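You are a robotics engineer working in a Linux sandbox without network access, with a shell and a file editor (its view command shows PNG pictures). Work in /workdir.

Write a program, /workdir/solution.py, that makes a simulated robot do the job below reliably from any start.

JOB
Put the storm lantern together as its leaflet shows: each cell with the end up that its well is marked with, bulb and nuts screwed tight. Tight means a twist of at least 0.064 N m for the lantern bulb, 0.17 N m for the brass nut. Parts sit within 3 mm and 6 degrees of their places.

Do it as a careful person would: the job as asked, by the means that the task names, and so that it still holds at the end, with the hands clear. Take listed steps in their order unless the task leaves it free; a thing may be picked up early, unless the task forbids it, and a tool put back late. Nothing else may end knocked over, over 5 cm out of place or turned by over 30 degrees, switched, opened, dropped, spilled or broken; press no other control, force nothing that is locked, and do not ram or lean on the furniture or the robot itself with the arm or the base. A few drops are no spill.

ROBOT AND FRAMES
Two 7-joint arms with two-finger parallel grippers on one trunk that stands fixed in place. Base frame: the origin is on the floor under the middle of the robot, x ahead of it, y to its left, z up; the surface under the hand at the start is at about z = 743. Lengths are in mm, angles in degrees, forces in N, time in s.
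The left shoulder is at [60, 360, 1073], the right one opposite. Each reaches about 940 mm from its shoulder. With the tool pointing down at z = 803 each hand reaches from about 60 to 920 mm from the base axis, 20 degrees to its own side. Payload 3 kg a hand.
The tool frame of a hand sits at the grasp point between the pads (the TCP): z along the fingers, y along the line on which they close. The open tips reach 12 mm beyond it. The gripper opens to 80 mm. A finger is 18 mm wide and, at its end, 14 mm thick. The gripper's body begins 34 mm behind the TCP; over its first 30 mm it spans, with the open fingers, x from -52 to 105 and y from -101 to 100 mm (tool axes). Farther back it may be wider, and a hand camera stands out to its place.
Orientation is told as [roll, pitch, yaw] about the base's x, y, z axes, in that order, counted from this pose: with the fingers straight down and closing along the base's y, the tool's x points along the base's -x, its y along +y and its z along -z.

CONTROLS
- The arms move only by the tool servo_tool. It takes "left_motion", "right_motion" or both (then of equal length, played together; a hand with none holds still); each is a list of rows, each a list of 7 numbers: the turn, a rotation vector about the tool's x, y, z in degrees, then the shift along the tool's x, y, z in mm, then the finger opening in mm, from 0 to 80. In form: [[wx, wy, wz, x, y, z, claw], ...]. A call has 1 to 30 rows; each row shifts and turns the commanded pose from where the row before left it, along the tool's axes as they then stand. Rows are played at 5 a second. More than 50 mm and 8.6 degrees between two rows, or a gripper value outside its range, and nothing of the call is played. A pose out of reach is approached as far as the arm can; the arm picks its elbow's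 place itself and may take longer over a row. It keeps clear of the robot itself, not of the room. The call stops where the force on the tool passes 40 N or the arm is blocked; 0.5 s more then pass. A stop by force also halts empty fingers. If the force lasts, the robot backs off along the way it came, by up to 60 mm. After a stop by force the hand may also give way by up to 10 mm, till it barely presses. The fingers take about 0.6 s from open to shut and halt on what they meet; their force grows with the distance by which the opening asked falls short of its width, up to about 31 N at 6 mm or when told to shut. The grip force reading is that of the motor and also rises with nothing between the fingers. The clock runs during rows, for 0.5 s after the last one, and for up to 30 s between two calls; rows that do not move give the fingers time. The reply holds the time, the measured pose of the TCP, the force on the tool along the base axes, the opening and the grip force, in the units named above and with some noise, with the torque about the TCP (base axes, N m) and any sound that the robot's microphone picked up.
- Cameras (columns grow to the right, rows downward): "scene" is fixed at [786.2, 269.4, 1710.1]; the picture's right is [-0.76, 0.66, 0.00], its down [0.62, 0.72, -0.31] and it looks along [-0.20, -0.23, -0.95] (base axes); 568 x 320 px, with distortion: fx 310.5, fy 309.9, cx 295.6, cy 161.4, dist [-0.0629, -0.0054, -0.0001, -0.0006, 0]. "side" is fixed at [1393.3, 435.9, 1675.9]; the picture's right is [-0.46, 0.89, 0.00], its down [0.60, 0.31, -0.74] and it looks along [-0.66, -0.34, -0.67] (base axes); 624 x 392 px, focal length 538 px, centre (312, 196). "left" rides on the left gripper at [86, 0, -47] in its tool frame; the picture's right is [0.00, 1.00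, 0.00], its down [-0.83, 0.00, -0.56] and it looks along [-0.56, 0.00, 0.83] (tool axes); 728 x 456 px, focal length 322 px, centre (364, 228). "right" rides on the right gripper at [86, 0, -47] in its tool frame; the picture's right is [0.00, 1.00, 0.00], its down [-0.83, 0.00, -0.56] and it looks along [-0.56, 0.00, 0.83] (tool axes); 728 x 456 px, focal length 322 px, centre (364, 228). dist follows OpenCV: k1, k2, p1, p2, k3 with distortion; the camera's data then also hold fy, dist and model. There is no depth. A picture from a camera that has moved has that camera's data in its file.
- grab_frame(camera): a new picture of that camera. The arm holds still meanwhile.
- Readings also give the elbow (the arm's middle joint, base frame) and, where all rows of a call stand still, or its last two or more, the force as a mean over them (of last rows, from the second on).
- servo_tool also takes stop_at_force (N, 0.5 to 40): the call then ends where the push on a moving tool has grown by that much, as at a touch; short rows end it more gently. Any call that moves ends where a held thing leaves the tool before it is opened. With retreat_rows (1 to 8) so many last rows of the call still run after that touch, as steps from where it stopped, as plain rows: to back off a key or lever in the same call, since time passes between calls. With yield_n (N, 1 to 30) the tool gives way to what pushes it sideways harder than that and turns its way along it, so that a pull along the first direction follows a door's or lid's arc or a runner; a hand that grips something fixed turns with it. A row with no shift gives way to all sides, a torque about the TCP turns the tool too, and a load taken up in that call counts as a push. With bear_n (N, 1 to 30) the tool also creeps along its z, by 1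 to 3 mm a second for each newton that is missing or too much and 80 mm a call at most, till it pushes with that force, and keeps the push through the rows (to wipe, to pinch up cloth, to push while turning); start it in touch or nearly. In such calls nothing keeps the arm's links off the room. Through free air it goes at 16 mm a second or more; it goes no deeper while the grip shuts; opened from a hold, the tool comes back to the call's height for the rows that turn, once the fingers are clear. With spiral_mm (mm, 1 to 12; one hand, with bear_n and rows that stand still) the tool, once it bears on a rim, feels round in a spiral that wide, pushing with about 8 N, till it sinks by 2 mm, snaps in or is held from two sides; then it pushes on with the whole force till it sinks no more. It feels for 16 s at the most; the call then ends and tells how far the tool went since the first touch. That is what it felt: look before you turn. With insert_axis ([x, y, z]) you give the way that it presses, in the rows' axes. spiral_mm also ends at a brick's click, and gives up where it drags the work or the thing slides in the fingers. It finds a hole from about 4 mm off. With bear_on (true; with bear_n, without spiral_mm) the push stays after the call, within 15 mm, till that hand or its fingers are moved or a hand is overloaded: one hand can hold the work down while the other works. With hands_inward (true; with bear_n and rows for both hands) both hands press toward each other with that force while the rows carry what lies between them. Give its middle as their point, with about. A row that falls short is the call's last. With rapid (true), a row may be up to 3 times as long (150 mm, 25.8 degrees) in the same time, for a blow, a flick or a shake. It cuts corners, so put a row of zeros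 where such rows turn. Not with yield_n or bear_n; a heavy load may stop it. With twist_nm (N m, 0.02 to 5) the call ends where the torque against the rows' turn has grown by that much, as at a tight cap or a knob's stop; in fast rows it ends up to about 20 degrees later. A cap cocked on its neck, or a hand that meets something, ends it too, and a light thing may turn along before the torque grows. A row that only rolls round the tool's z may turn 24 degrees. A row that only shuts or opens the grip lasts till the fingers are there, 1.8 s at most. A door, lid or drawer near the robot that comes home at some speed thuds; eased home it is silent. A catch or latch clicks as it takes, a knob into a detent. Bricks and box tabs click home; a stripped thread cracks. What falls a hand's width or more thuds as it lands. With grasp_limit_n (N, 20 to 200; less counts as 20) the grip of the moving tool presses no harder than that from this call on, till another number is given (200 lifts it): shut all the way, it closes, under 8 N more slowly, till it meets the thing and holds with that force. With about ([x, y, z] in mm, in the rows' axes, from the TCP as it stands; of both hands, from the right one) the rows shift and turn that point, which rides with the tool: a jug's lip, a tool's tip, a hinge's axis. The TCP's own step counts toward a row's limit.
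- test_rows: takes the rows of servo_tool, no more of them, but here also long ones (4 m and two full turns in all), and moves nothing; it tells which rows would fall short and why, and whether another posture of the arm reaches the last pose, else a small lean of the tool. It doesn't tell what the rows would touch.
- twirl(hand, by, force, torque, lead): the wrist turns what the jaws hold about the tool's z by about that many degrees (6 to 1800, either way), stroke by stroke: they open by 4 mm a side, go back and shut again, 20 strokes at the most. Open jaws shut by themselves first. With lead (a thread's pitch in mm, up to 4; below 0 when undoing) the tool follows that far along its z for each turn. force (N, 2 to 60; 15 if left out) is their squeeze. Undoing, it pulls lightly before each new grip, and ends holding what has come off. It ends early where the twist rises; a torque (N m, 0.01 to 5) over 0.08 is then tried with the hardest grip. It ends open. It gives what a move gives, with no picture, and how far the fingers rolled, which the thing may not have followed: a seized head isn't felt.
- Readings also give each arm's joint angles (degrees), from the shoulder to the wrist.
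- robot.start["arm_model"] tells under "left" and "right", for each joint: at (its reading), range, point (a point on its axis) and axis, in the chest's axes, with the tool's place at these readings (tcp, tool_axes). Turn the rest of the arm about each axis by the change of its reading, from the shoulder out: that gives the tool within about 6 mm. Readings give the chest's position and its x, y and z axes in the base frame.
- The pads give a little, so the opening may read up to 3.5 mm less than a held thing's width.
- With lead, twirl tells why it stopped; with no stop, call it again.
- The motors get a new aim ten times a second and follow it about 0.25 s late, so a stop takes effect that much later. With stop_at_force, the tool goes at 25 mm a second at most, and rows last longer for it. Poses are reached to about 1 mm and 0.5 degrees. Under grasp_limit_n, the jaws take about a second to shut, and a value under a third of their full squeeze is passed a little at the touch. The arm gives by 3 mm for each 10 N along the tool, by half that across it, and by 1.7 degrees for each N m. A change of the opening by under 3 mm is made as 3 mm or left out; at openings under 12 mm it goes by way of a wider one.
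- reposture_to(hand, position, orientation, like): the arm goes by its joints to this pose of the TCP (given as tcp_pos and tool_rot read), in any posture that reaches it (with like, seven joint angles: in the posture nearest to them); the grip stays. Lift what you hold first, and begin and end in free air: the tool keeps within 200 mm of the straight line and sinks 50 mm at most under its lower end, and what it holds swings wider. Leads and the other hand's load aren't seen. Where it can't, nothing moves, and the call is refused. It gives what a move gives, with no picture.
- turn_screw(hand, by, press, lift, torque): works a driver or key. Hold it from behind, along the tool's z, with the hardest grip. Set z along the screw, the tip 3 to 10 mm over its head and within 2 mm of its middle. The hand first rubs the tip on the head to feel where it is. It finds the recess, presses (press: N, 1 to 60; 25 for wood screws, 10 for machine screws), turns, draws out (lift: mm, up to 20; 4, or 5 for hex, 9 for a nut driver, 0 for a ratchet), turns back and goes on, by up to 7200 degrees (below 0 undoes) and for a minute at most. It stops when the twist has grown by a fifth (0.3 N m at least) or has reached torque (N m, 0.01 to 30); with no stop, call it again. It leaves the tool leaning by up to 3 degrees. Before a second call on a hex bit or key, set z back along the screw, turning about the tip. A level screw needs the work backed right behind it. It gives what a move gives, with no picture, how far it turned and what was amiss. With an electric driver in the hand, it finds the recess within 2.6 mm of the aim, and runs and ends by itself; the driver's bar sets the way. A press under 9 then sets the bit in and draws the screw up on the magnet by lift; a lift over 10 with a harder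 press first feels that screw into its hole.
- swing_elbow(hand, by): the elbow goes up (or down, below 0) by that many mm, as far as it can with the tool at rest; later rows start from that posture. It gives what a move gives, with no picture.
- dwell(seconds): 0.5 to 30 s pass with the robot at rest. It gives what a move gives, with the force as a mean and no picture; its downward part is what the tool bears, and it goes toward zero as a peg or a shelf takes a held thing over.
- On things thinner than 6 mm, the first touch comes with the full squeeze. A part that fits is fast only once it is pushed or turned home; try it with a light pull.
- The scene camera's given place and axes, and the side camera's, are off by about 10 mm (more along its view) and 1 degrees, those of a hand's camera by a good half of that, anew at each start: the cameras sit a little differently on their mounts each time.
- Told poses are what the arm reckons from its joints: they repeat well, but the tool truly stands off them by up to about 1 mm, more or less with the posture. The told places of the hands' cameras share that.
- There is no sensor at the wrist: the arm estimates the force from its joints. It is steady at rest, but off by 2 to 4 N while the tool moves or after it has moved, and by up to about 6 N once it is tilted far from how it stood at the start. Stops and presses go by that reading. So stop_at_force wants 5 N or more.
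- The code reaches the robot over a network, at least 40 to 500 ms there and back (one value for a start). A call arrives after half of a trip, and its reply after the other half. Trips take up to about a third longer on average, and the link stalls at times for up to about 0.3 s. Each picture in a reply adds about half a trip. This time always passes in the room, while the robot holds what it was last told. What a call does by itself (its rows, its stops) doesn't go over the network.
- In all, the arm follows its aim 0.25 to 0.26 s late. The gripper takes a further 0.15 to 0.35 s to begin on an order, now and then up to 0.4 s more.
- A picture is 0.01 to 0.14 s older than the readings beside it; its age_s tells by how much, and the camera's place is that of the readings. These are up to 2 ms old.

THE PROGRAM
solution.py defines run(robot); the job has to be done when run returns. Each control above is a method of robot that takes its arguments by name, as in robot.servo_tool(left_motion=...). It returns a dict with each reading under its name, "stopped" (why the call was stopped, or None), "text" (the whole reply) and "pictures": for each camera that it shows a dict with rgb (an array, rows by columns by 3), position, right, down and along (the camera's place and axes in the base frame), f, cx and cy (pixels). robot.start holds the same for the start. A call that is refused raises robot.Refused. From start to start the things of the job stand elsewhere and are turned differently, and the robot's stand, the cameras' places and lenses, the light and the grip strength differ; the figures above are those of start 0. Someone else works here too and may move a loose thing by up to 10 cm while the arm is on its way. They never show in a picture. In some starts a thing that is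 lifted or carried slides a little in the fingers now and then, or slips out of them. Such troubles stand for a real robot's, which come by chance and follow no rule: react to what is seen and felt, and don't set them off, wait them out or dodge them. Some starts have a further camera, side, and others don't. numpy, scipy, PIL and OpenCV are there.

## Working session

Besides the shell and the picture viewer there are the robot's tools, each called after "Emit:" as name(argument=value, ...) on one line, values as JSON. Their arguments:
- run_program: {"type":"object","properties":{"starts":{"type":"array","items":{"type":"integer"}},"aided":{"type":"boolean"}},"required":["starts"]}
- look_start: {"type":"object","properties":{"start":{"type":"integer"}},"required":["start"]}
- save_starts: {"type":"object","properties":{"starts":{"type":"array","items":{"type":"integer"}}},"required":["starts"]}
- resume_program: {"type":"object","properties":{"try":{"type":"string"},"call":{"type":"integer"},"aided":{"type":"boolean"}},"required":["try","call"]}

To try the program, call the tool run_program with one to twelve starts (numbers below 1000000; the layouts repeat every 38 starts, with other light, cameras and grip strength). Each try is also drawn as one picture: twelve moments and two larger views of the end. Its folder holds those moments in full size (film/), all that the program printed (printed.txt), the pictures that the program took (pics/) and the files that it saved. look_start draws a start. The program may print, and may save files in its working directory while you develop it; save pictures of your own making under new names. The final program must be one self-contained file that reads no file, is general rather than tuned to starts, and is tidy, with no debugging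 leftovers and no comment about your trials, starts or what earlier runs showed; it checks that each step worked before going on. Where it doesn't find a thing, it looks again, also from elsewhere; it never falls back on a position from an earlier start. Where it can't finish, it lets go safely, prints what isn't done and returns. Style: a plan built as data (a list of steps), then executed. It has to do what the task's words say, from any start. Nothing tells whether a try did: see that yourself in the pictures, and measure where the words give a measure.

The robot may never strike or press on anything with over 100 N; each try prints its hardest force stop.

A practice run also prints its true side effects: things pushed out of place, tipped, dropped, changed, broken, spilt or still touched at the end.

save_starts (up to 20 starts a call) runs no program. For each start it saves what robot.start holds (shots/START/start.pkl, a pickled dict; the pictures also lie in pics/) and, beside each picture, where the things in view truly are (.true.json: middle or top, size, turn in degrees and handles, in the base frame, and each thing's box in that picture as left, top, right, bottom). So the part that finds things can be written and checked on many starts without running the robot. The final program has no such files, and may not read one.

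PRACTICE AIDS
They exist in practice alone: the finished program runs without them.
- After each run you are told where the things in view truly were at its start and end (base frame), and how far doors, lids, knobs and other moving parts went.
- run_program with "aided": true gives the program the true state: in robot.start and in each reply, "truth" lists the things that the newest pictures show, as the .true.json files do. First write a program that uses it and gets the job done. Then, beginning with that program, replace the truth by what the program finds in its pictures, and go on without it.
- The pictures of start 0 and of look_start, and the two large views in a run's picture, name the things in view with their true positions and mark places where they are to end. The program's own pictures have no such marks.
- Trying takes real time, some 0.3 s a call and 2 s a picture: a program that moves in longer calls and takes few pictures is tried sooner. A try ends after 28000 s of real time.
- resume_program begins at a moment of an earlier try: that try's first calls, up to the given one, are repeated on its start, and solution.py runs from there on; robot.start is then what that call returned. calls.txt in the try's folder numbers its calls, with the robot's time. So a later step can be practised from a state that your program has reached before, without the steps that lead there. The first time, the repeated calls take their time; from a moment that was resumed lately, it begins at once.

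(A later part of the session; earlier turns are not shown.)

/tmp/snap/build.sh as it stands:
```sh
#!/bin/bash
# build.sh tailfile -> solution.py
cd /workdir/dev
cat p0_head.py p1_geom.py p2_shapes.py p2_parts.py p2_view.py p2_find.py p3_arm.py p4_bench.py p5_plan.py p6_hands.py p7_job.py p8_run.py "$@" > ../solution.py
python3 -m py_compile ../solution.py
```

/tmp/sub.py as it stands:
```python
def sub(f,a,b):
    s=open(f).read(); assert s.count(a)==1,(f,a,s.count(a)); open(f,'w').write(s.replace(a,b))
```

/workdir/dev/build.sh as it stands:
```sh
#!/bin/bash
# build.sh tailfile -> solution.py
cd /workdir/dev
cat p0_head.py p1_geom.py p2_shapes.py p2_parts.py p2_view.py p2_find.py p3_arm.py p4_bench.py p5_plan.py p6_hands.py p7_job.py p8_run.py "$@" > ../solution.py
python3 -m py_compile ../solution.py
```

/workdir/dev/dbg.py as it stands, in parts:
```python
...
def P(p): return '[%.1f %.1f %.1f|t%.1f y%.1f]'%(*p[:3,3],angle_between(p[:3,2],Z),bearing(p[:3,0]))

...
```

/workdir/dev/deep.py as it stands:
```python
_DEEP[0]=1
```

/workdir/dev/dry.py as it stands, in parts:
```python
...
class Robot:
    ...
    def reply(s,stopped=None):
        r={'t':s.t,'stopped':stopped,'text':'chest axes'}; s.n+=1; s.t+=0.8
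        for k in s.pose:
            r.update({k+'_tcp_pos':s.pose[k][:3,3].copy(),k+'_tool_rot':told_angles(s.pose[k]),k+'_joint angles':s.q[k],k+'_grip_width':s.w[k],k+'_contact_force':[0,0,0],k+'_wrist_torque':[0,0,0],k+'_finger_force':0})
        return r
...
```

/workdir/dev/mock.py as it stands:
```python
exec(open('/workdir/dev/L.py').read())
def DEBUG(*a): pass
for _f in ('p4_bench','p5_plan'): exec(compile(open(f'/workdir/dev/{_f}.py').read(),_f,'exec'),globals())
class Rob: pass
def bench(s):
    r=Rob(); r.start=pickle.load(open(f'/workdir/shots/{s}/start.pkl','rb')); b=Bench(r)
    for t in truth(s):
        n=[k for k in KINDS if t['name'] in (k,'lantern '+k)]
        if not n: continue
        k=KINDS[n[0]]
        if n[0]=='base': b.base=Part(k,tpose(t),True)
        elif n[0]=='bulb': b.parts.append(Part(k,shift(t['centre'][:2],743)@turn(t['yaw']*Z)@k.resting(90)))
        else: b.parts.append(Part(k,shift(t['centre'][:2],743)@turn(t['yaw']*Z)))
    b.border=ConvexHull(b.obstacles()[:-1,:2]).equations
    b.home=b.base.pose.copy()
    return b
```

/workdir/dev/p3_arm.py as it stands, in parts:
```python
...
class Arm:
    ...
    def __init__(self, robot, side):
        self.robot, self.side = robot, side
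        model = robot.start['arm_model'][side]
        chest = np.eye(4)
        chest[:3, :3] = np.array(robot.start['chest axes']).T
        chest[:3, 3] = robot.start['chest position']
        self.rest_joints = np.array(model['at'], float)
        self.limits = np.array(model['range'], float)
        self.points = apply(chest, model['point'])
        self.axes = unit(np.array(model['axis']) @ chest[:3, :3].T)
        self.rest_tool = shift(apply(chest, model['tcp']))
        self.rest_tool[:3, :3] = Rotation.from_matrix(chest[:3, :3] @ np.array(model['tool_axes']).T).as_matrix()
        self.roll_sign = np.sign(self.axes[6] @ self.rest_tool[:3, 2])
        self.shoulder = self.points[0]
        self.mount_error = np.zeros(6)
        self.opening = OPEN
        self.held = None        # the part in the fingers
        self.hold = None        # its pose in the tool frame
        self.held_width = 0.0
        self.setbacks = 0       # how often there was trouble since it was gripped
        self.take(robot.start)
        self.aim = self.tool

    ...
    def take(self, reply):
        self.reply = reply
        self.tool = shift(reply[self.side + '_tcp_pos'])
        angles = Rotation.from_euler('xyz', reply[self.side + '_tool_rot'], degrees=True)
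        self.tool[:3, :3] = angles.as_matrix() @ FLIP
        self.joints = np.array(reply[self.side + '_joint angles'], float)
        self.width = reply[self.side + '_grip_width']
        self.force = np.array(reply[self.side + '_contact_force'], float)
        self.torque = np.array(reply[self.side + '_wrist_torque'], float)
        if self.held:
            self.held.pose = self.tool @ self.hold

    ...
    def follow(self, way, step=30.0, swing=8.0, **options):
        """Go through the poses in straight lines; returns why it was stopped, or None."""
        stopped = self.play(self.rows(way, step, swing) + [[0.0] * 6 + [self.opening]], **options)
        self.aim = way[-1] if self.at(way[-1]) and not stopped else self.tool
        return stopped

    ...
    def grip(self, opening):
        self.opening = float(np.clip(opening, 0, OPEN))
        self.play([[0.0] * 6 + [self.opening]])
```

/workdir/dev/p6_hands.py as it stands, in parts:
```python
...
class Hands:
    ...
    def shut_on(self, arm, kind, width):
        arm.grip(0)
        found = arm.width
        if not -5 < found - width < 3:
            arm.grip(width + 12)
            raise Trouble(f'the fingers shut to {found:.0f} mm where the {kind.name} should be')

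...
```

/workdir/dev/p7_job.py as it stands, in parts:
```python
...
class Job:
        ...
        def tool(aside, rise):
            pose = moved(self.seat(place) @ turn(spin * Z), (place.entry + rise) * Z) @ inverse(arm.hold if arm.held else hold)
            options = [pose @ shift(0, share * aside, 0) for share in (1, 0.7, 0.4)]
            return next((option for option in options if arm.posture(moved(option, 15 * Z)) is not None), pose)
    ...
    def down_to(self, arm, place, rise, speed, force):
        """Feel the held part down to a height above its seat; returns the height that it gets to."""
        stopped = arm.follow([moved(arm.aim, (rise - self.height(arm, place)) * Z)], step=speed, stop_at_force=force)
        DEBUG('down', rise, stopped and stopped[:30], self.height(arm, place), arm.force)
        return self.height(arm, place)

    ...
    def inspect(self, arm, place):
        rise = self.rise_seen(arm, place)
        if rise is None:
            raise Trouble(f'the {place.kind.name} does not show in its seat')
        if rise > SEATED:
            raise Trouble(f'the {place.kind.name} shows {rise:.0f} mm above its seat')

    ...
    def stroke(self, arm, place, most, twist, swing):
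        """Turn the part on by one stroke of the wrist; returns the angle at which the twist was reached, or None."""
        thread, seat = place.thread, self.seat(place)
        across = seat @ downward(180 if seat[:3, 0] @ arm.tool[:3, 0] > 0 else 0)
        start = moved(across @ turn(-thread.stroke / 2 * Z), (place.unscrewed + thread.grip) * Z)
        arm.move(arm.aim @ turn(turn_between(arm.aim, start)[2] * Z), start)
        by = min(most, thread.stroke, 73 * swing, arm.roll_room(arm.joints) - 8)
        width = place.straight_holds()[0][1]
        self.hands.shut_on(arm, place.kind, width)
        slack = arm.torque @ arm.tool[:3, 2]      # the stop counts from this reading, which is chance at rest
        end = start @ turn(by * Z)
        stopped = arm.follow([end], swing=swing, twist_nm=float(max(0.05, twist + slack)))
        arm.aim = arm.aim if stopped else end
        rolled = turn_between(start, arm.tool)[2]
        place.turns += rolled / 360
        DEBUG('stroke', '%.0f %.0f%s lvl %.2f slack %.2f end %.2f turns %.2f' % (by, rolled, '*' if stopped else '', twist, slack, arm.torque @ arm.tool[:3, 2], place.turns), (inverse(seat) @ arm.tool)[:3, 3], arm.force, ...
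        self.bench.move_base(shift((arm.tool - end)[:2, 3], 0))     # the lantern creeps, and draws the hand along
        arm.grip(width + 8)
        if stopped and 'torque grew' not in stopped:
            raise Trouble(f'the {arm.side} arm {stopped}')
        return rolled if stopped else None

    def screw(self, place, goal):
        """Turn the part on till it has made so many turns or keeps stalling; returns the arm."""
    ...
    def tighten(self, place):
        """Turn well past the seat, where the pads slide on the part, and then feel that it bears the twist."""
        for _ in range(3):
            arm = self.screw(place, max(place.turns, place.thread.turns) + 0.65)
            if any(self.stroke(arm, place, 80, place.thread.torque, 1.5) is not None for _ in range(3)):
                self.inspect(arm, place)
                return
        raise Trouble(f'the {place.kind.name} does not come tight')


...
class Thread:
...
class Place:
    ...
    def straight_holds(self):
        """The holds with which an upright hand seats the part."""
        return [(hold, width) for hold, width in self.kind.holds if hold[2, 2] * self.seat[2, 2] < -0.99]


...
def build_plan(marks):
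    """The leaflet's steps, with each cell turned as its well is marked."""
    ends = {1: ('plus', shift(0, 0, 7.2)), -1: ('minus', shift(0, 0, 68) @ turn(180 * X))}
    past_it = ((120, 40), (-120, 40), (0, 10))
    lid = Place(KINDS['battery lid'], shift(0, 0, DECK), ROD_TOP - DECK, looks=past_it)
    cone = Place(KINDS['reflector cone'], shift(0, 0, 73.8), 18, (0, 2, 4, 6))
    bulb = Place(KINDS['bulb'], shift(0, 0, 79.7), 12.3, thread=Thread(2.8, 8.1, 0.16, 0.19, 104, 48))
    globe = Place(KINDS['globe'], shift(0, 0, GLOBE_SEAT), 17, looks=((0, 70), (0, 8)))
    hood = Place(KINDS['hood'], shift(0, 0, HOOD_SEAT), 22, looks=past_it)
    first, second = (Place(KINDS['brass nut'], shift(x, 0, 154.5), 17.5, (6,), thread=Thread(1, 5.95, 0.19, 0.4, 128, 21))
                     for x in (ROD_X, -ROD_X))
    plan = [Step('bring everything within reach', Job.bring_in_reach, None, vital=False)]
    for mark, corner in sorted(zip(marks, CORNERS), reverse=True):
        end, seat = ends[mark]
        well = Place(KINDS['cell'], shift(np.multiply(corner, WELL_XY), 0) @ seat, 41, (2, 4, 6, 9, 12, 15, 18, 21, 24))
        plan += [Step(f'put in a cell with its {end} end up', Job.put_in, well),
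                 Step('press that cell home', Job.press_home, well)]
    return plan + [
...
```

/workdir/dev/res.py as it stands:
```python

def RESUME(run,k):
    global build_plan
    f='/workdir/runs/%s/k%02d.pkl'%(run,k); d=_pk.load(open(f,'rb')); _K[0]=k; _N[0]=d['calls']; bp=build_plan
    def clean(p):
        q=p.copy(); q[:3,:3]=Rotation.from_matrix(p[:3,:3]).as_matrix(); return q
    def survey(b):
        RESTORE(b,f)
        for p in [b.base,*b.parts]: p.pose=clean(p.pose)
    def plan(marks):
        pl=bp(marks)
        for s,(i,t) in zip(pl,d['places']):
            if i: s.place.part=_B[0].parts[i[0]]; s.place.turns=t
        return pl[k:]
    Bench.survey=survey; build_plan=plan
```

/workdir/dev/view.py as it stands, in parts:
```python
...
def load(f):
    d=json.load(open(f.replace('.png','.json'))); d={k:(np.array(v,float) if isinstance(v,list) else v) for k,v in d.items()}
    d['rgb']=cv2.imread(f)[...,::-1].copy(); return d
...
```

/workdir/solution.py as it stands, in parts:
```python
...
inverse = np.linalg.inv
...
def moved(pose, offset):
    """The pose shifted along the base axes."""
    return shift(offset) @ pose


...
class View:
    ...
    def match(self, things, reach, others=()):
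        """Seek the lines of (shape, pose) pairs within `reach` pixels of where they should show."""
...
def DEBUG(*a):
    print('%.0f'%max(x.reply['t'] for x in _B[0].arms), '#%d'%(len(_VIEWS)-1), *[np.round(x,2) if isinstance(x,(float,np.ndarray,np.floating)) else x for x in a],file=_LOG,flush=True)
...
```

```bash
cd /workdir; ls runs/044_start57; cat > /tmp/st3.py <<'EOF'
import re,glob,numpy as np,pickle,os
for d in sorted(glob.glob('runs/04[034]_start*')):
    if not os.path.exists(d+'/k21.pkl'): continue
    out=[]
    b0=pickle.load(open(d+'/k11.pkl','rb'))['base']
    V=pickle.load(open(d+'/views.pkl','rb'))
    last=[p for n,p,_ in V[-1]['parts'] if n=='base'][0]
    for b in [pickle.load(open(d+'/k%d.pkl'%k,'rb'))['base'] for k in (13,19,20,21)]+[last]:
        m=np.linalg.inv(b0)@b
        out.append('%5.1f° %4.1f'%(np.degrees(np.arctan2(m[1,0],m[0,0])),np.linalg.norm(m[:2,3])))
    print(d[5:].ljust(13),' | '.join(out))
EOF
python3 /tmp/st3.py
```

```text
calls.txt
film
film.png
k00.pkl
k01.pkl
k02.pkl
k03.pkl
k04.pkl
k05.pkl
k06.pkl
k07.pkl
k08.pkl
k09.pkl
k10.pkl
k11.pkl
k12.pkl
k13.pkl
k14.pkl
k15.pkl
k16.pkl
k17.pkl
k18.pkl
k19.pkl
k20.pkl
k21.pkl
log.txt
pics
printed.txt
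solution.py
views.pkl
040_start40    -0.1°  2.0 |  -0.5°  0.8 |  -0.8°  0.1 |  -1.9°  0.5 |  -0.9°  0.1
040_start41    -0.2°  0.7 |  -1.0°  1.1 |  -1.1°  2.4 |  -0.5°  1.5 |  -1.2°  1.9
040_start42    -2.1°  1.0 |  -3.6°  2.0 |  -6.6°  1.8 |  -6.4°  2.0 |  -6.8°  1.8
040_start43     0.1°  0.8 |  -0.5°  0.4 |  -0.5°  0.8 |   0.2°  0.7 |  -0.5°  0.8
040_start44    -0.6°  0.7 |  14.1° 15.9 |  14.1° 16.8 |  14.9° 16.9 |  13.6° 17.0
040_start47    -0.7°  0.6 |  -1.7°  1.5 |  -2.0°  2.0 |  -1.2°  1.9 |  -1.8°  2.6
040_start64     0.2°  0.4 |  -3.2°  2.4 |  -3.2°  1.8 |  -2.8°  2.0 |  -3.0°  1.8
040_start70    -1.6°  0.4 |  -4.6°  0.9 |  -5.0°  1.3 |  -4.3°  1.6 |  -5.2°  0.9
040_start72     0.1°  0.7 |  -0.9°  1.0 |  -1.3°  1.4 |  -0.8°  1.4 |  -1.4°  1.6
040_start73     0.1°  1.1 |  -0.6°  1.4 |  -0.8°  2.2 |  -0.5°  1.1 |  -0.8°  2.3
040_start99     0.5°  0.7 |  -3.2°  1.5 |  -3.4°  1.9 |  -3.0°  0.7 |  -3.3°  1.7
043_start102    0.5°  0.6 |  -0.9°  2.4 |  -0.9°  2.6 |  -1.6°  2.0 |  -1.6°  1.5
043_start107   -0.1°  0.2 |  -0.4°  0.6 |  -0.7°  1.3 |  -0.5°  0.3 |  -0.6°  1.1
043_start39     0.4°  1.2 |   0.8°  1.3 |   0.5°  2.0 |  -0.7°  1.5 |  -0.4°  1.8
043_start46    -0.5°  1.0 |  -0.8°  3.1 |  -1.0°  2.0 |  -1.7°  2.5 |  -1.1°  2.3
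043_start50     0.1°  0.7 |  -1.0°  0.9 |  -1.3°  0.7 |  -0.9°  0.5 |  -1.0°  0.5
043_start63     0.1°  1.1 |   0.6°  1.7 |   0.2°  1.5 |  -0.3°  2.2 |  -0.4°  1.8
043_start76    -4.1°  2.0 |  -9.9°  2.1 |  -9.9°  1.9 | -10.1°  2.4 | -10.1°  2.9
043_start81     0.0°  0.9 |   0.3°  0.7 |   0.3°  0.5 |   0.2°  1.2 |   0.4°  0.7
043_start83    -0.2°  1.4 |  -0.7°  3.1 |  -1.6°  1.7 |  -1.8°  2.4 |  -1.8°  1.6
044_start141   -0.5°  0.6 |  -2.2°  1.6 |  -2.4°  1.6 |  -2.7°  2.5 |  -2.5°  2.3
044_start49    -0.2°  0.9 |  -1.3°  2.2 |  -1.0°  2.0 |  -2.1°  2.6 |  -1.1°  1.9
044_start51    -0.2°  1.4 |  -0.5°  2.2 |  -0.4°  2.2 |  -0.9°  2.4 |  -0.1°  1.9
044_start52     0.5°  0.6 |  -0.1°  0.6 |  -0.6°  1.4 |  -0.8°  1.0 |  -0.8°  0.9
044_start53    -0.1°  1.3 |  -2.2°  1.8 |  -2.4°  2.1 |  -2.7°  1.1 |  -2.6°  1.6
044_start55    -0.4°  1.0 |  -1.1°  3.0 |  -1.2°  3.6 |  -1.5°  2.7 |  -1.3°  3.5
044_start56     0.6°  0.3 |   1.3°  0.4 |   1.2°  0.4 |   1.8°  0.5 |   1.6°  0.8
044_start57     0.1°  1.1 |   0.3°  1.5 |  -1.6°  2.7 |  -2.9°  2.6 |  -2.5°  3.7
044_start58     0.2°  0.7 |  -0.7°  1.8 |  -0.7°  1.7 |  -0.9°  1.9 |  -1.3°  1.5
044_start59     0.6°  0.6 |  -2.5°  2.5 |  -2.6°  2.9 |  -3.4°  2.5 |  -3.0°  2.8
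044_start67    -0.9°  0.9 |  -0.5°  0.7 |  -0.6°  0.9 |  -0.4°  1.9 |  -0.6°  2.1
044_start92    -0.4°  1.5 |  -0.3°  1.7 |  -0.6°  2.0 |  -1.1°  1.7 |  -0.7°  2.5
```

```bash
cd /workdir/dev; cat /tmp/sub.py; cat > /tmp/ed1.py <<'EOF'
import sys; sys.path.insert(0,'/tmp')
from sub import sub
sub('p3_arm.py', """        self.setbacks = 0       # how often there was trouble since it was gripped
""", """        self.setbacks = 0       # how often there was trouble since it was gripped
        self.idle_twists = []   # readings of the twist with empty fingers; their mean is its true zero
""")
sub('p3_arm.py', """        self.force = np.array(reply[self.side + '_contact_force'], float)
        self.torque = np.array(reply[self.side + '_wrist_torque'], float)
""", """        self.force = np.array(reply[self.side + '_contact_force'], float)
        self.twist = float(reply[self.side + '_wrist_torque'] @ self.tool[:3, 2])
""")
sub('p7_job.py', """        width = place.straight_holds()[0][1]
        self.hands.shut_on(arm, place.kind, width)
        slack = arm.torque @ arm.tool[:3, 2]      # the stop counts from this reading, which is chance at rest
""", """        width = place.straight_holds()[0][1]
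        arm.idle_twists.append(arm.twist)
        self.hands.shut_on(arm, place.kind, width)
        slack = arm.twist - np.mean(arm.idle_twists)      # the stop counts from this reading, not from zero
""")
sub('p7_job.py', "twist, slack, arm.torque @ arm.tool[:3, 2], place.turns)", "twist, slack, arm.twist - np.mean(arm.idle_twists), place.turns), 'zero %.2f' % np.mean(arm.idle_twists)")
sub('p7_job.py', """        arm.grip(width + 8)
        if stopped and""", """        arm.grip(width + 8)
        arm.idle_twists.append(arm.twist)
        if stopped and""")
sub('p7_job.py', '''        """Turn well past the seat, where the pads slide on the part, and then feel that it bears the twist."""
        for _ in range(3):
            arm = self.screw(place, max(place.turns, place.thread.turns) + 0.65)
            if any(self.stroke(arm, place, 80, place.thread.torque, 1.5) is not None for _ in range(3)):
                self.inspect(arm, place)
                return
''', '''        """Turn till the part is felt to bear the twist, and on from there till the pads slide or the limit is met."""
        for _ in range(5):
            arm = self.screw(place, max(place.turns, place.thread.turns) + 0.3)
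            if self.stroke(arm, place, 100, place.thread.torque, 1.5) is not None:
                self.inspect(self.screw(place, place.turns + 0.3), place)
                return
''')
sub('p7_job.py', "Thread(2.8, 8.1, 0.16, 0.19, 104, 48)", "Thread(2.8, 8.1, 0.2, 0.26, 104, 48)")
sub('p7_job.py', "Thread(1, 5.95, 0.19, 0.4, 128, 21)", "Thread(1, 5.95, 0.2, 0.52, 128, 21)")
EOF
python3 /tmp/ed1.py; grep -n "\.torque" p*.py mock.py dry.py; grep -n "wrist_torque" *.py; grep -n "twist" p7_job.py p3_arm.py
```

```text
def sub(f,a,b):
    s=open(f).read(); assert s.count(a)==1,(f,a,s.count(a)); open(f,'w').write(s.replace(a,b))
p7_job.py:287:            if self.stroke(arm, place, 100, place.thread.torque, 1.5) is not None:
dry.py:22:            r.update({k+'_tcp_pos':s.pose[k][:3,3].copy(),k+'_tool_rot':told_angles(s.pose[k]),k+'_joint angles':s.q[k],k+'_grip_width':s.w[k],k+'_contact_force':[0,0,0],k+'_wrist_torque':[0,0,0],k+'_finger_force':0})
e4.py:5:        print(tag,l['t'],l[h+'_tcp_pos'],l[h+'_tool_rot'],'F',l[h+'_contact_force'],'T',l[h+'_wrist_torque'],'w',l[h+'_grip_width'],l[h+'_finger_force'],l[h+'_joint angles'],l['stopped'])
lib0.py:30:            print(f"[{l['t']:.1f}] {h} n={len(rows[i:i+30])} {k} pos",l[h+'_tcp_pos'],'rot',l[h+'_tool_rot'],'F',l[h+'_contact_force'],'T',l[h+'_wrist_torque'],'w',l[h+'_grip_width'],l[h+'_finger_force'],'stop',l['stopped'],'pics',list(l.get('pictures',{})),'q',l[h+'_joint angles'],f'{time.time()-t:.1f}s')
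p3_arm.py:112:        self.twist = float(reply[self.side + '_wrist_torque'] @ self.tool[:3, 2])
p7_job.py:241:    def stroke(self, arm, place, most, twist, swing):
p7_job.py:242:        """Turn the part on by one stroke of the wrist; returns the angle at which the twist was reached, or None."""
p7_job.py:249:        arm.idle_twists.append(arm.twist)
p7_job.py:251:        slack = arm.twist - np.mean(arm.idle_twists)      # the stop counts from this reading, not from zero
p7_job.py:253:        stopped = arm.follow([end], swing=swing, twist_nm=float(max(0.05, twist + slack)))
p7_job.py:257:        DEBUG('stroke', '%.0f %.0f%s lvl %.2f slack %.2f end %.2f turns %.2f' % (by, rolled, '*' if stopped else '', twist, slack, arm.twist - np.mean(arm.idle_twists), place.turns), 'zero %.2f' % np.mean(arm.idle_twists), (inverse(seat) @ arm.tool)[:3, 3], arm.force, arm.width, TRUE(arm, place, swing < 8))
p7_job.py:260:        arm.idle_twists.append(arm.twist)
p7_job.py:284:        """Turn till the part is felt to bear the twist, and on from there till the pads slide or the limit is met."""
p7_job.py:299:    torque: float       # the twist that has to be felt in the end; more than what counts as tight
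p7_job.py:300:    limit: float        # the twist at which any turning stops
p3_arm.py:98:        self.idle_twists = []   # readings of the twist with empty fingers; their mean is its true zero
p3_arm.py:112:        self.twist = float(reply[self.side + '_wrist_torque'] @ self.tool[:3, 2])
```

```bash
cd /workdir/dev; echo "RESUME('044_start51',18)" > /tmp/r.py; ./build.sh dbg.py deep.py res.py /tmp/r.py; grep STEP ../runs/044_start51/log.txt | tail -5; grep STEP ../runs/043_start81/log.txt | tail -13
```

```text
1331 #117 STEP set the second nut on its rod k17 call 624
1399 #123 STEP run the second nut down k18 call 657
1566 #124 STEP screw the second nut tight k19 call 738
1655 #128 STEP screw the first nut tight k20 call 789
1693 #132 STEP go over the second nut again k21 call 815
512 #65 STEP put on the battery lid k9 call 245
630 #77 STEP put on the reflector cone k10 call 300
685 #84 STEP set the bulb in its socket k11 call 330
786 #94 STEP screw the bulb tight k12 call 379
917 #95 STEP put on the globe k13 call 461
966 #102 STEP put on the hood k14 call 488
1020 #110 STEP set the first nut on its rod k15 call 519
1063 #116 STEP run the first nut down k16 call 543
1216 #117 STEP set the second nut on its rod k17 call 620
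1290 #125 STEP run the second nut down k18 call 658
1444 #126 STEP screw the second nut tight k19 call 736
1483 #130 STEP screw the first nut tight k20 call 765
1529 #134 STEP go over the second nut again k21 call 799
```

Emit:
resume_program(try="044_start51", call=657, aided=true)

```text
start 51: the program ran to its end; ended at 1759 s after 171 calls; force stops 0; side effects: none; picture: runs/045_start51/film.png
truly, at the start (base frame, mm): lantern base middle [578.0, -145.0, 829.0], turned 150.0 degrees; lantern cell middle [806.0, 97.0, 774.0], turned 149.0 degrees; lantern cell middle [623.0, 29.0, 774.0], turned 37.0 degrees; lantern cell middle [833.0, -213.0, 774.0], turned -131.0 degrees; lantern cell middle [790.0, -15.0, 774.0], turned 97.0 degrees; battery lid middle [788.0, -110.0, 765.0], turned -175.0 degrees; reflector cone middle [696.0, 27.0, 751.0], turned 127.0 degrees; lantern globe middle [395.0, 17.0, 781.0], turned 174.0 degrees; lantern hood middle [345.0, -121.0, 770.0], turned -119.0 degrees; lantern bulb middle [520.0, -24.0, 758.0], turned -162.0 degrees; brass nut middle [542.0, 68.0, 751.0], turned 103.0 degrees; brass nut middle [405.0, 91.0, 751.0], turned -147.0 degrees; storm lantern leaflet middle [575.0, -421.0, 873.0], turned -173.0 degrees; spinner crank middle [750.0, -614.0, 1028.0], turned to 0.0 degrees (shut 0.0, open 360.0)
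truly, at the end (base frame, mm): lantern base middle [576.0, -144.0, 829.0], turned 149.0 degrees; lantern cell middle [584.0, -177.0, 780.0], turned -9.0 degrees; lantern cell middle [545.0, -152.0, 780.0], turned 22.0 degrees; lantern cell middle [608.0, -137.0, 780.0], turned 84.0 degrees; lantern cell middle [569.0, -112.0, 780.0], turned -137.0 degrees; battery lid middle [576.0, -144.0, 813.0], turned 149.0 degrees; reflector cone middle [576.0, -144.0, 825.0], turned 31.0 degrees; lantern globe middle [577.0, -144.0, 855.0], turned -23.0 degrees; lantern hood middle [576.0, -144.0, 914.0], turned -31.0 degrees; lantern bulb middle [576.0, -144.0, 850.0], turned 6.0 degrees; brass nut middle [523.0, -112.0, 906.0], turned 58.0 degrees; brass nut middle [629.0, -176.0, 906.0], turned -125.0 degrees
truly, parts that move: spinner crank turns from 0 (shut) to 360 (open) degrees: 0 at the start, 0 to 0 on the way, 0 at the end
The lantern is put together.
real 891 cpu 7
```

```bash
cd /workdir; grep "stroke\|STEP\|TROUBLE\|CALL" runs/045_start51/log.txt | grep -v "stroke 128 12[789] " | sed -E 's/\[[^]]*\] \[[^]]*\] [0-9.]+ //' | cut -c1-200
```

```text
1399 #-1 STEP run the second nut down k18 call 657
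1543 #-1 stroke 39 40 lvl 0.58 slack -0.05 end 0.01 turns 5.45 zero 0.02 
1554 #0 stroke 110 110 lvl 0.52 slack -0.01 end -0.04 turns 5.75 zero 0.02 [('base', 150.0, 829.0, 0), ('bulb', 7.0, 850.0, 0), (' nut', 93.0, 906.0, 0), (' nut', 9.0, 906.0, 0)]
1566 #1 stroke 70 70 lvl 0.52 slack -0.01 end -0.03 turns 5.95 zero 0.03 [('base', 150.0, 829.0, 0), ('bulb', 7.0, 850.0, 0), (' nut', 93.0, 906.0, 0), (' nut', -61.0, 906.0, 0)]
1571 #2 STEP screw the second nut tight k19 call 735
1603 #6 stroke 108 108 lvl 0.52 slack 0.00 end 0.14 turns 6.25 zero -0.17 [('base', 150.0, 829.0, 0), ('bulb', 7.0, 850.0, 0), (' nut', 93.0, 906.0, 0), (' nut', -121.0, 906.0, 0)]
1611 #7 stroke 100 0* lvl 0.20 slack -0.13 end 0.16 turns 6.25 zero -0.17 [('base', 150.0, 829.0, 0), ('bulb', 7.0, 850.0, 0), (' nut', 93.0, 906.0, 0), (' nut', -121.0, 906.0, 0)]
1625 #8 stroke 108 108 lvl 0.52 slack -0.06 end -0.12 turns 6.55 zero -0.13 [('base', 150.0, 829.0, 0), ('bulb', 7.0, 850.0, 0), (' nut', 93.0, 906.0, 0), (' nut', -123.0, 906.0, 0)]
1631 #9 STEP screw the first nut tight k20 call 764
1663 #13 stroke 108 108 lvl 0.52 slack 0.01 end 0.00 turns 6.25 zero -0.14 [('base', 149.0, 829.0, 0), ('bulb', 6.0, 850.0, 0), (' nut', 60.0, 906.0, 0), (' nut', -124.0, 906.0, 0)]
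1671 #14 stroke 100 1* lvl 0.20 slack -0.23 end 0.10 turns 6.25 zero -0.14 [('base', 149.0, 829.0, 0), ('bulb', 6.0, 850.0, 0), (' nut', 60.0, 906.0, 0), (' nut', -124.0, 906.0, 0)]
1686 #15 stroke 108 108 lvl 0.52 slack -0.12 end 0.12 turns 6.55 zero -0.15 [('base', 149.0, 829.0, 0), ('bulb', 6.0, 850.0, 0), (' nut', 58.0, 906.0, 0), (' nut', -124.0, 906.0, 0)]
1691 #16 STEP go over the second nut again k21 call 795
1727 #20 stroke 108 108 lvl 0.52 slack 0.20 end 0.13 turns 6.85 zero 0.03 [('base', 149.0, 829.0, 0), ('bulb', 6.0, 850.0, 0), (' nut', 58.0, 906.0, 0), (' nut', -125.0, 906.0, 0)]
1734 #21 stroke 100 1* lvl 0.20 slack -0.18 end -0.10 turns 6.85 zero 0.03 [('base', 149.0, 829.0, 0), ('bulb', 6.0, 850.0, 0), (' nut', 58.0, 906.0, 0), (' nut', -125.0, 906.0, 0)]
1746 #22 stroke 108 108 lvl 0.52 slack 0.07 end -0.02 turns 7.15 zero 0.03 [('base', 149.0, 829.0, 0), ('bulb', 6.0, 850.0, 0), (' nut', 58.0, 906.0, 0), (' nut', -125.0, 906.0, 0)]
```

```bash
cd /workdir/dev; grep -n "DEBUG" p*.py | grep -v "^[a-z0-9_]*.py:[0-9]*: *DEBUG(" ; cat > final.py <<'EOF'
import re, ast, builtins, collections
src=''.join(open(f+'.py').read() for f in 'p0_head p1_geom p2_shapes p2_parts p2_view p2_find p3_arm p4_bench p5_plan p6_hands p7_job p8_run'.split())
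src=''.join(l for l in src.splitlines(True) if not re.match(r'\s*DEBUG\(',l))
src=re.sub(r'\n+(# -{20,} [^\n]*)\n+',r'\n\n\n\1\n\n',src)
src=re.sub(r'\n{4,}','\n\n\n',src)
open('/workdir/solution.py','w').write(src)
tree=ast.parse(src)
loads=collections.Counter(n.id for n in ast.walk(tree) if isinstance(n,ast.Name) and isinstance(n.ctx,ast.Load))
attrs=collections.Counter(n.attr for n in ast.walk(tree) if isinstance(n,ast.Attribute) and isinstance(n.ctx,ast.Load))
defined=set(dir(builtins))
for n in ast.walk(tree):
    if isinstance(n,(ast.FunctionDef,ast.ClassDef)):
        defined.add(n.name)
        if not n.name.startswith('__') and not loads[n.name] and not attrs[n.name] and n.name!='run': print('unused def',n.name)
    if isinstance(n,ast.Name) and isinstance(n.ctx,ast.Store): defined.add(n.id)
    if isinstance(n,ast.arg): defined.add(n.arg)
    if isinstance(n,ast.ExceptHandler) and n.name: defined.add(n.name)
    if isinstance(n,ast.alias):
        name=n.asname or n.name; defined.add(name)
        if not loads[name]: print('unused import',name)
    if isinstance(n,ast.Attribute) and isinstance(n.ctx,ast.Store) and not attrs[n.attr]: print('unused attr',n.attr)
    if isinstance(n,ast.FunctionDef):
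        st={m.id for m in ast.walk(n) if isinstance(m,ast.Name) and isinstance(m.ctx,ast.Store)}|{a.arg for a in n.args.args}
        ld={m.id for m in ast.walk(n) if isinstance(m,ast.Name) and isinstance(m.ctx,ast.Load)}
        for v in st-ld-{'_','self'}: print('unused local',n.name,v)
for n in tree.body:
    if isinstance(n,ast.Assign):
        for m in ast.walk(n.targets[0]):
            if isinstance(m,ast.Name) and not loads[m.id]: print('unused global',m.id)
print('undefined',[k for k in loads if k not in defined])
print(len(src.splitlines()),'lines; longest',max(map(len,src.splitlines())))
EOF
python3 final.py; grep -n "open(\|pickle\|truth\|print(" ../solution.py
```

```text
unused local sight_lantern was
unused local verify views
unused local down_to stopped
unused attr force
undefined []
2132 lines; longest 138
2115:            print(f'Trouble as I {title}: {trouble}.')
2132:    print('Not done: ' + '; '.join(left) + '.' if left else 'The lantern is put together.')
```

```bash
cd /workdir/dev; cat p4_bench.py
```

```text
# ---------------------------------------------------------------- the bench

SURVEY_SPOTS = [(330, 130), (560, 130), (790, 130), (790, -60), (560, -60), (330, -60), (480, -230), (760, -230)]
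TABLE_MIDDLE = (580, -40)
SURROUNDINGS = (30, 210, 280, 300), (0, 285, 285, 380)      # so far beyond the parts, things may stand so high
GAZE = unit((-0.56, 0.0, 0.83))
HIGH = TABLE + ROD_TOP + 22     # what is carried above this clears the rods
LOOKOUT = 105.0                 # from a grasp back to where the part is looked at first


def ring(middle, radius):
    return [middle + radius * heading(angle) for angle in (0, 120, 240)]


def sag(poses):
    """How far a way dips under the lower of its ends."""
    return min(poses[0][2, 3], poses[-1][2, 3]) - min(pose[2, 3] for pose in poses)


class Bench:
    """What is known of the things on the table, and how to get about among them."""

    def __init__(self, robot):
        self.robot = robot
        self.arms = [Arm(robot, 'left'), Arm(robot, 'right')]
        self.base = None
        self.home = None        # the base's pose as it was found
        self.lantern_lost = False
        self.least_match = 0.4  # share of the lantern's lines that a picture has to show
        self.parts = []
        self.border = ConvexHull(np.multiply(CORNERS, (290, 135)) + TABLE_MIDDLE).equations
        self.marks = []
        self.bumps = []         # tool poses that a hand could not get to

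    def other(self, arm):
        return self.arms[1 - self.arms.index(arm)]

    def standing(self, *but):
        """The base and the parts that are not in a hand."""
        skipped = [*but, *(arm.held for arm in self.arms)]
        return [part for part in [self.base, *self.parts] if part and part not in skipped]

    def obstacles(self, *but):
        return np.concatenate([part.cloud for part in self.standing(*but)] + [np.zeros((1, 3))])

    def lantern(self):
        return [part for part in self.standing() if part.placed]

    def near(self, point, *but):
        return [part.thing for part in self.standing(*but) if np.linalg.norm(part.middle - point) < 250]

    def move_base(self, motion):
        for part in self.lantern():
            part.pose = motion @ part.pose

    @contextmanager
    def trying(self, tool):
        """If there is trouble on the way to a tool pose, that pose is shunned from then on."""
        try:
            yield
        except Trouble:
            self.bumps.append(tool)
            raise

    # -- room to move

    def outside(self, points):
        """How far the points lie beyond the patch of the table that the parts were found on."""
        return (points[:, :2] @ self.border[:, :2].T + self.border[:, 2]).max(axis=1)

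    def overhang(self, tool, boxes):
        """How deep the hand or the wrist reaches into the unknown: a slope that rises round where the parts lie."""
        points = np.concatenate([hand_corners(tool, boxes), wrist_underside(tool)])
        return float(max(0, (np.interp(self.outside(points), *SURROUNDINGS) + TABLE - points[:, 2]).max()))

    def gap(self, arm, joints, points):
        """Room that the arm has in a posture, from the table and from the points."""
        tool, boxes = arm.forward(joints)[0], arm.boxes()
        return min(hand_corners(tool, boxes)[:, 2].min() - TABLE, hand_gap(tool, boxes, points), arm.link_gap(joints, points))

    def raised(self, arm, tool):
        """The pose, lifted as far as the arm can to bring the hand and its load above the rods and the unknown."""
        need = max(HIGH - hand_corners(tool, arm.boxes())[:, 2].min(), self.overhang(tool, arm.boxes()))
        lifts = [moved(tool, lift * Z) for lift in np.arange(need, 0, -15)]
        return next((pose for pose in [*lifts, tool] if arm.posture(pose) is not None), moved(tool, need * Z))

    def rise(self, arm):
        top = self.raised(arm, arm.aim)
        stopped = distance(top, arm.aim) > 3 and arm.follow([top])
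        if stopped:
            raise Trouble(f'the {arm.side} arm {stopped}')

    def crossing(self, arm, start, end):
        """Postures that lead from start to end, with the hand drawn in as far as it takes to clear everything."""
        other = self.other(arm)
        points = np.concatenate([self.obstacles()[::2], apply(other.tool, hand_shape(OPEN).cloud[::9])])

        def overhang(joints):
            return self.overhang(arm.forward(joints)[0], arm.boxes())
        room = min(18, self.gap(arm, start, points), self.gap(arm, end, points)) - 2
        depth = max(overhang(start), overhang(end)) + 5
        for (room, depth, dip), share in product(((room, depth, 35), (min(room, 5), depth + 25, 90)), (0, 0.2, 0.4, 0.7, 1)):
            way = [start, arm.drawn_in(start, share), arm.drawn_in(end, share), end]
            legs = [np.linspace(a, b, int(np.linalg.norm((b - a) / (2, 2, 3, 2, 4, 4, 8))) + 2) for a, b in zip(way, way[1:])]
            if (all(self.gap(arm, joints, points) >= room and overhang(joints) <= depth for leg in legs for joints in leg)
                    and all(sag([arm.forward(joints)[0] for joints in leg]) < dip for leg in legs)):
                return way
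        raise Trouble(f'no clear way for the {arm.side} arm')

    def travel(self, arm, goal):
        """Go up, across by the joints, and slowly down to the goal."""
        above = self.raised(arm, goal)
        end = arm.posture(above)
        if end is None:
            raise Trouble(f'the {arm.side} arm cannot reach its goal')
        self.rise(arm)
        arm.swing(self.crossing(arm, arm.joints, end), above)
        DEBUG('went', arm.side, arm.joints.round().astype(int).tolist(), P(arm.tool), distance(arm.tool, above))
        if above is not goal:
            arm.creep(goal)

    def rest_pose(self, arm):
        return shift(370, np.sign(arm.shoulder[1]) * 400, 1230) @ downward(0)

    def parked(self, arm):
        return distance(arm.tool, self.rest_pose(arm)) < 10

    def park(self, arm):
        if not self.parked(arm):
            self.travel(arm, self.rest_pose(arm))

    def go(self, arm, goal):
        """Travel with the other arm out of the way."""
        self.park(self.other(arm))
        self.travel(arm, goal)

    def go_over(self, arm, goal):
        self.go(arm, self.raised(arm, goal))

    # -- looking

    def viewpoint(self, arm, target, yaw, lean, reach, floor):
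        """A pose with the target in the middle of the picture and the whole hand above `floor`, or None."""
        outward = bearing(target - arm.shoulder)
        for extra in (0, 12, 24, 36, 48):
            pose = turn(-extra * heading(outward + 90)) @ downward(yaw, lean)
            pose = moved(pose, target - apply(pose, CAMERA + reach * GAZE))
            gaze = pose[:3, :3] @ GAZE
            pose = moved(pose, gaze / gaze[2] * max(0, floor - hand_corners(pose, arm.boxes())[:, 2].min()))
            if gaze[2] < -0.5 and arm.posture(pose) is not None and arm.posture(moved(pose, 40 * Z)) is not None:
                return pose
        return None

    def look_down(self, arm, spot, yaw=0.0):
        """A wide picture of the table round a spot, if the arm can take one."""
        pose = self.viewpoint(arm, np.r_[spot[:2], TABLE], yaw, -30, 300, TABLE + 270)
        if pose is None:
            return []
        self.go_over(arm, pose)
        return [arm.look()]

    def look_round(self, middle, spots, yaw):
        """Wide pictures of the spots, taken by the nearer of the free hands where it can."""
        arms = sorted((arm for arm in self.arms if not arm.held), key=lambda arm: np.linalg.norm(arm.shoulder[:2] - middle[:2]))
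        spots = np.clip(np.array(spots)[:, :2], np.min(SURVEY_SPOTS, axis=0), np.add(np.max(SURVEY_SPOTS, axis=0), 60))
        return [view for spot in spots for view in self.look_down(arms[0], spot, yaw) or self.look_down(arms[-1], spot, yaw)]

    def set_up_camera(self, arm, views):
        """Look at the base from all round and learn from it how the camera sits."""
        side, target = np.sign(arm.shoulder[1]), apply(self.base.pose, (0, 0, 57))
        outward, views = bearing(target - arm.shoulder), list(views)
        for stations in (((85, 0, 240), (40, 10, 250), (0, -25, 250), (-45, 0, 330), (-95, 0, 240)),
                         ((-70, -15, 280), (-20, 5, 260), (20, -10, 300), (65, -15, 280))):
            for yaw, lean, reach in stations:
                pose = self.viewpoint(arm, target, outward + side * yaw, lean, reach, TABLE + ROD_TOP + 25)
                if pose is not None:
                    self.go_over(arm, pose)
                    views.append(arm.look())
            pose, agreement = calibrate(arm, self.base.pose, views)
            if agreement > 0.75:
                self.base.pose = pose
                return views
        raise Trouble(f'the {arm.side} camera does not show the base clearly')

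    def sweep(self):
        """Wide pictures of the whole table, by camera; sights the base in them."""
        views = {arm: [] for arm in self.arms}
        for yaw in (0, 50):
            for arm, spots in zip(self.arms, (SURVEY_SPOTS[:5], SURVEY_SPOTS[3:])):
                for spot in spots:
                    for view in self.look_down(arm, spot, yaw * np.sign(arm.shoulder[1])):
                        views[arm].append(view)
                        seen = None if self.base else sight_base(view, spot, 260, np.arange(0, 90, 6))
                        if seen is not None:
                            self.base = Part(KINDS['base'], upright(seen, TABLE), placed=True)
            if self.base:
                return views
        raise Trouble('the base is not in sight')

    def survey(self):
        """Find the base, set up both cameras on it, find the parts and read the marks of the wells."""
        self.base, self.parts = None, []
        wide = self.sweep()
        views = [view for arm in self.arms[::-1] for view in self.set_up_camera(arm, wide[arm])]
        survey, kinds = Survey(views, TABLE_MIDDLE, 440), list(KINDS.values())[1:]
        for kind in kinds:
            self.parts += survey.find(kind, kind.tilts[:1], kind.count, self.standing())
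        DEBUG('survey', P(self.base.pose), [(p.kind.name[-4:], round(p.score, 2), p.sights) for p in self.parts])
        self.marks = [self.read_mark(corner, views) for corner in CORNERS]
        for part in [part for part in self.parts if part.sights < 2 or part.score < part.kind.least_score + 0.12]:
            if not self.verify(part, self.standing(part), views):
                self.parts.remove(part)
        for kind in kinds:
            while kind.holds and sum(part.kind is kind for part in self.parts) < kind.count:
                self.parts.append(self.search(kind, views=views))
        self.border, self.home = ConvexHull(self.obstacles()[:-1, :2]).equations, upright(self.base.pose, TABLE)
        DEBUG('survey', self.marks, [(p.kind.name[-4:], P(p.pose)) for p in self.parts])

    def read_mark(self, corner, views):
        """+1 or -1: the sign printed beside the well in that corner."""
        spots = np.array([(0, 3), (0, -3), (3, 0), (-3, 0), (4, 4), (-4, -4), (4, -4), (-4, 4)])
        spots = apply(self.base.pose, np.c_[spots + np.multiply(corner, 40), np.full(len(spots), DECK)])
        upright = level = 0.0
        for view in views:
            if np.linalg.norm(view.camera[:3, 3] - spots[0]) < 330 and view.shows(spots, [self.base.thing]).all():
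                light = view.sample(view.project(spots))[:, 0]
                light = light - np.median(light[4:])
                upright, level = upright + light[:2].mean(), level + light[2:4].mean()
        return 1 if upright > 0.55 * level else -1

    def sight_lantern(self, views, load=None):
        """Refit the lantern, as far as it is built, to pictures in which the hand may hold a load."""
        was = self.base.pose
        self.move_base(upright(self.base.pose, TABLE) @ inverse(self.base.pose))
        firm = [part for part in self.lantern() if not part.kind.round]
        for view in views:
            view.blockers = [(load.kind.shape, view.tool @ view.arm.hold)] if load else []
        best, motion = 0.0, None
        for reach in (4, 11):
            change, score = fit([part.thing for part in firm], views, self.base.pose, (0.15, 0.15, 2, 3, 3, 0.7),
                                self.near(self.base.middle, *firm), reach)
            best, motion = (score, change) if score > best + 0.03 else (best, motion)
            if best > 0.55:
                break
        for view in views:
            view.blockers = []
        self.lantern_lost = best < self.least_match
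        if self.lantern_lost:
            DEBUG('lantern lost', best)
            raise Trouble('the lantern does not show where it stood')
        self.move_base(motion)
        DEBUG('lantern', (inverse(was) @ self.base.pose)[:3, 3], P(self.base.pose), best, reach)

    def seek_lantern(self):
        """Find the lantern anew by its topmost firm part."""
        middle, firm = self.base.middle, [part for part in self.lantern() if not part.kind.round]
        top = max(firm, key=lambda part: part.pose[2, 3])
        views = self.look_round(middle, ring(middle, 45), 0)
        views = [view for view in views if view.arm is views[0].arm]
        yaws, fits = bearing(top.pose[:3, 0]) + np.arange(-84, 85, 6), []
        for pose in Survey(views, middle, 200).candidates(top.kind.shape, shift(0, 0, top.pose[2, 3] - TABLE), yaws, 3):
            for spin in (0, 90, -90):
                guess = pose @ turn(spin * Z) @ inverse(top.pose)
                change, score = fit([(part.kind.shape, guess @ part.pose) for part in firm], views,
                                    guess @ self.base.pose, (0.15, 0.15, 5, 5, 5, 1), reach=8)
                fits += [(score, change @ guess)] if guess[0, 0] > 0 else []
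        score, motion = max(fits, key=lambda pair: pair[0], default=(0, None))
        DEBUG('seek lantern', score, motion is not None and P(motion @ self.base.pose))
        if score < 0.45:
            raise Trouble('the lantern is not in sight')
        if distance(motion @ self.base.pose, self.base.pose) < 3:
            self.least_match = 0.28
        self.move_base(motion)
        self.lantern_lost = False

    def confirm(self, part, views):
        """Refit a loose part to new pictures; returns whether they, and the newest of them, show it where it was."""
        was, known, least = part.pose, self.standing(part), part.kind.least_score
        if rate(part, views, known) < least + (0.22 if len(views) > 1 else 0):
            reconsider(part, views, known)
            DEBUG('reconsidered', P(was), P(part.pose), part.score)
        if min(part.score, rate(Part(part.kind, part.pose), views[-1:], known)) > least:
            return True
        DEBUG('not confirmed', part.kind.name, P(was), P(part.pose), part.score)
        part.pose = was
        return False

    def verify(self, part, known, views):
        """Take pictures of a part's place from three sides, and add them to the views; returns whether it shows."""
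        closer = self.look_round(part.middle, ring(part.middle, 105), 15)
        views += closer
        there = bool(closer) and reconsider(part, closer, known) > part.kind.least_score
        DEBUG('verify', part.kind.name, P(part.pose), part.score, part.sights)
        return there

    def search(self, kind, last=None, views=()):
        """Find a part that is none of the known ones: round its last place, then all over the table."""
        rounds = [(np.array(TABLE_MIDDLE), SURVEY_SPOTS, 440, yaw) for yaw in (25, -25)]
        if last is not None:
            rounds.insert(0, (last, ring(last, 70), 230, 0))
        views, known = list(views), self.standing()
        for middle, spots, half, yaw in rounds:
            views += self.look_round(middle, spots, yaw)
            for part in Survey(views, middle, half).find(kind, kind.tilts, 3, known):
                DEBUG('search', kind.name, half, P(part.pose), part.score, part.sights)
                if self.verify(part, known, views):
                    return part
        raise Trouble(f'the {kind.name} is not in sight')

    def seek(self, part, views=()):
        """Find a part that is not where it was; it is forgotten if that fails."""
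        if part is self.base:
            self.seek_lantern()
        else:
            self.parts.remove(part)
            self.parts.append(self.search(part.kind, part.middle, views))
```

```bash
cd /workdir/dev; cat > /tmp/ed2.py <<'EOF'
import sys; sys.path.insert(0,'/tmp')
from sub import sub
sub('p4_bench.py', '''may hold a load."""
        was = self.base.pose
''', '''may hold a load."""
''')
sub('p4_bench.py', "DEBUG('lantern', (inverse(was) @ self.base.pose)[:3, 3], P(", "DEBUG('lantern', P(")
sub('p4_bench.py', "        views += closer\n", "        views.extend(closer)\n")
sub('p7_job.py', "        stopped = arm.follow([moved(arm.aim, (rise - self.height", "        arm.follow([moved(arm.aim, (rise - self.height")
sub('p7_job.py', "DEBUG('down', rise, stopped and stopped[:30], ", "DEBUG('down', rise, ")
sub('p3_arm.py', "        self.force = np.array(reply[self.side + '_contact_force'], float)\n", "")
open('dbg.py','a').write("Arm.force=property(lambda a: np.array(a.reply[a.side+'_contact_force'],float))\n")
EOF
python3 /tmp/ed2.py; python3 final.py; python3 -m py_compile ../solution.py; cd ..; python3 -c "import solution; print(len(solution.build_plan([1,-1,1,-1])))"; grep -c DEBUG solution.py; cp solution.py dev/final_v1.py; head -c 1500 runs/044_start51/calls.txt | head -8; tail -5 runs/044_start51/calls.txt | cut -c1-400
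```

```text
undefined []
2130 lines; longest 138
22
0
1 1.2 s servo_tool
2 3.2 s reposture_to
3 5.7 s reposture_to
4 6.0 s grab_frame
5 11.5 s reposture_to
6 11.9 s grab_frame
7 16.0 s reposture_to
8 16.4 s grab_frame
849 1765.7 s grab_frame
850 1768.3 s dwell
851 1770.0 s servo_tool
852 1773.5 s reposture_to
853 1776.8 s reposture_to
```

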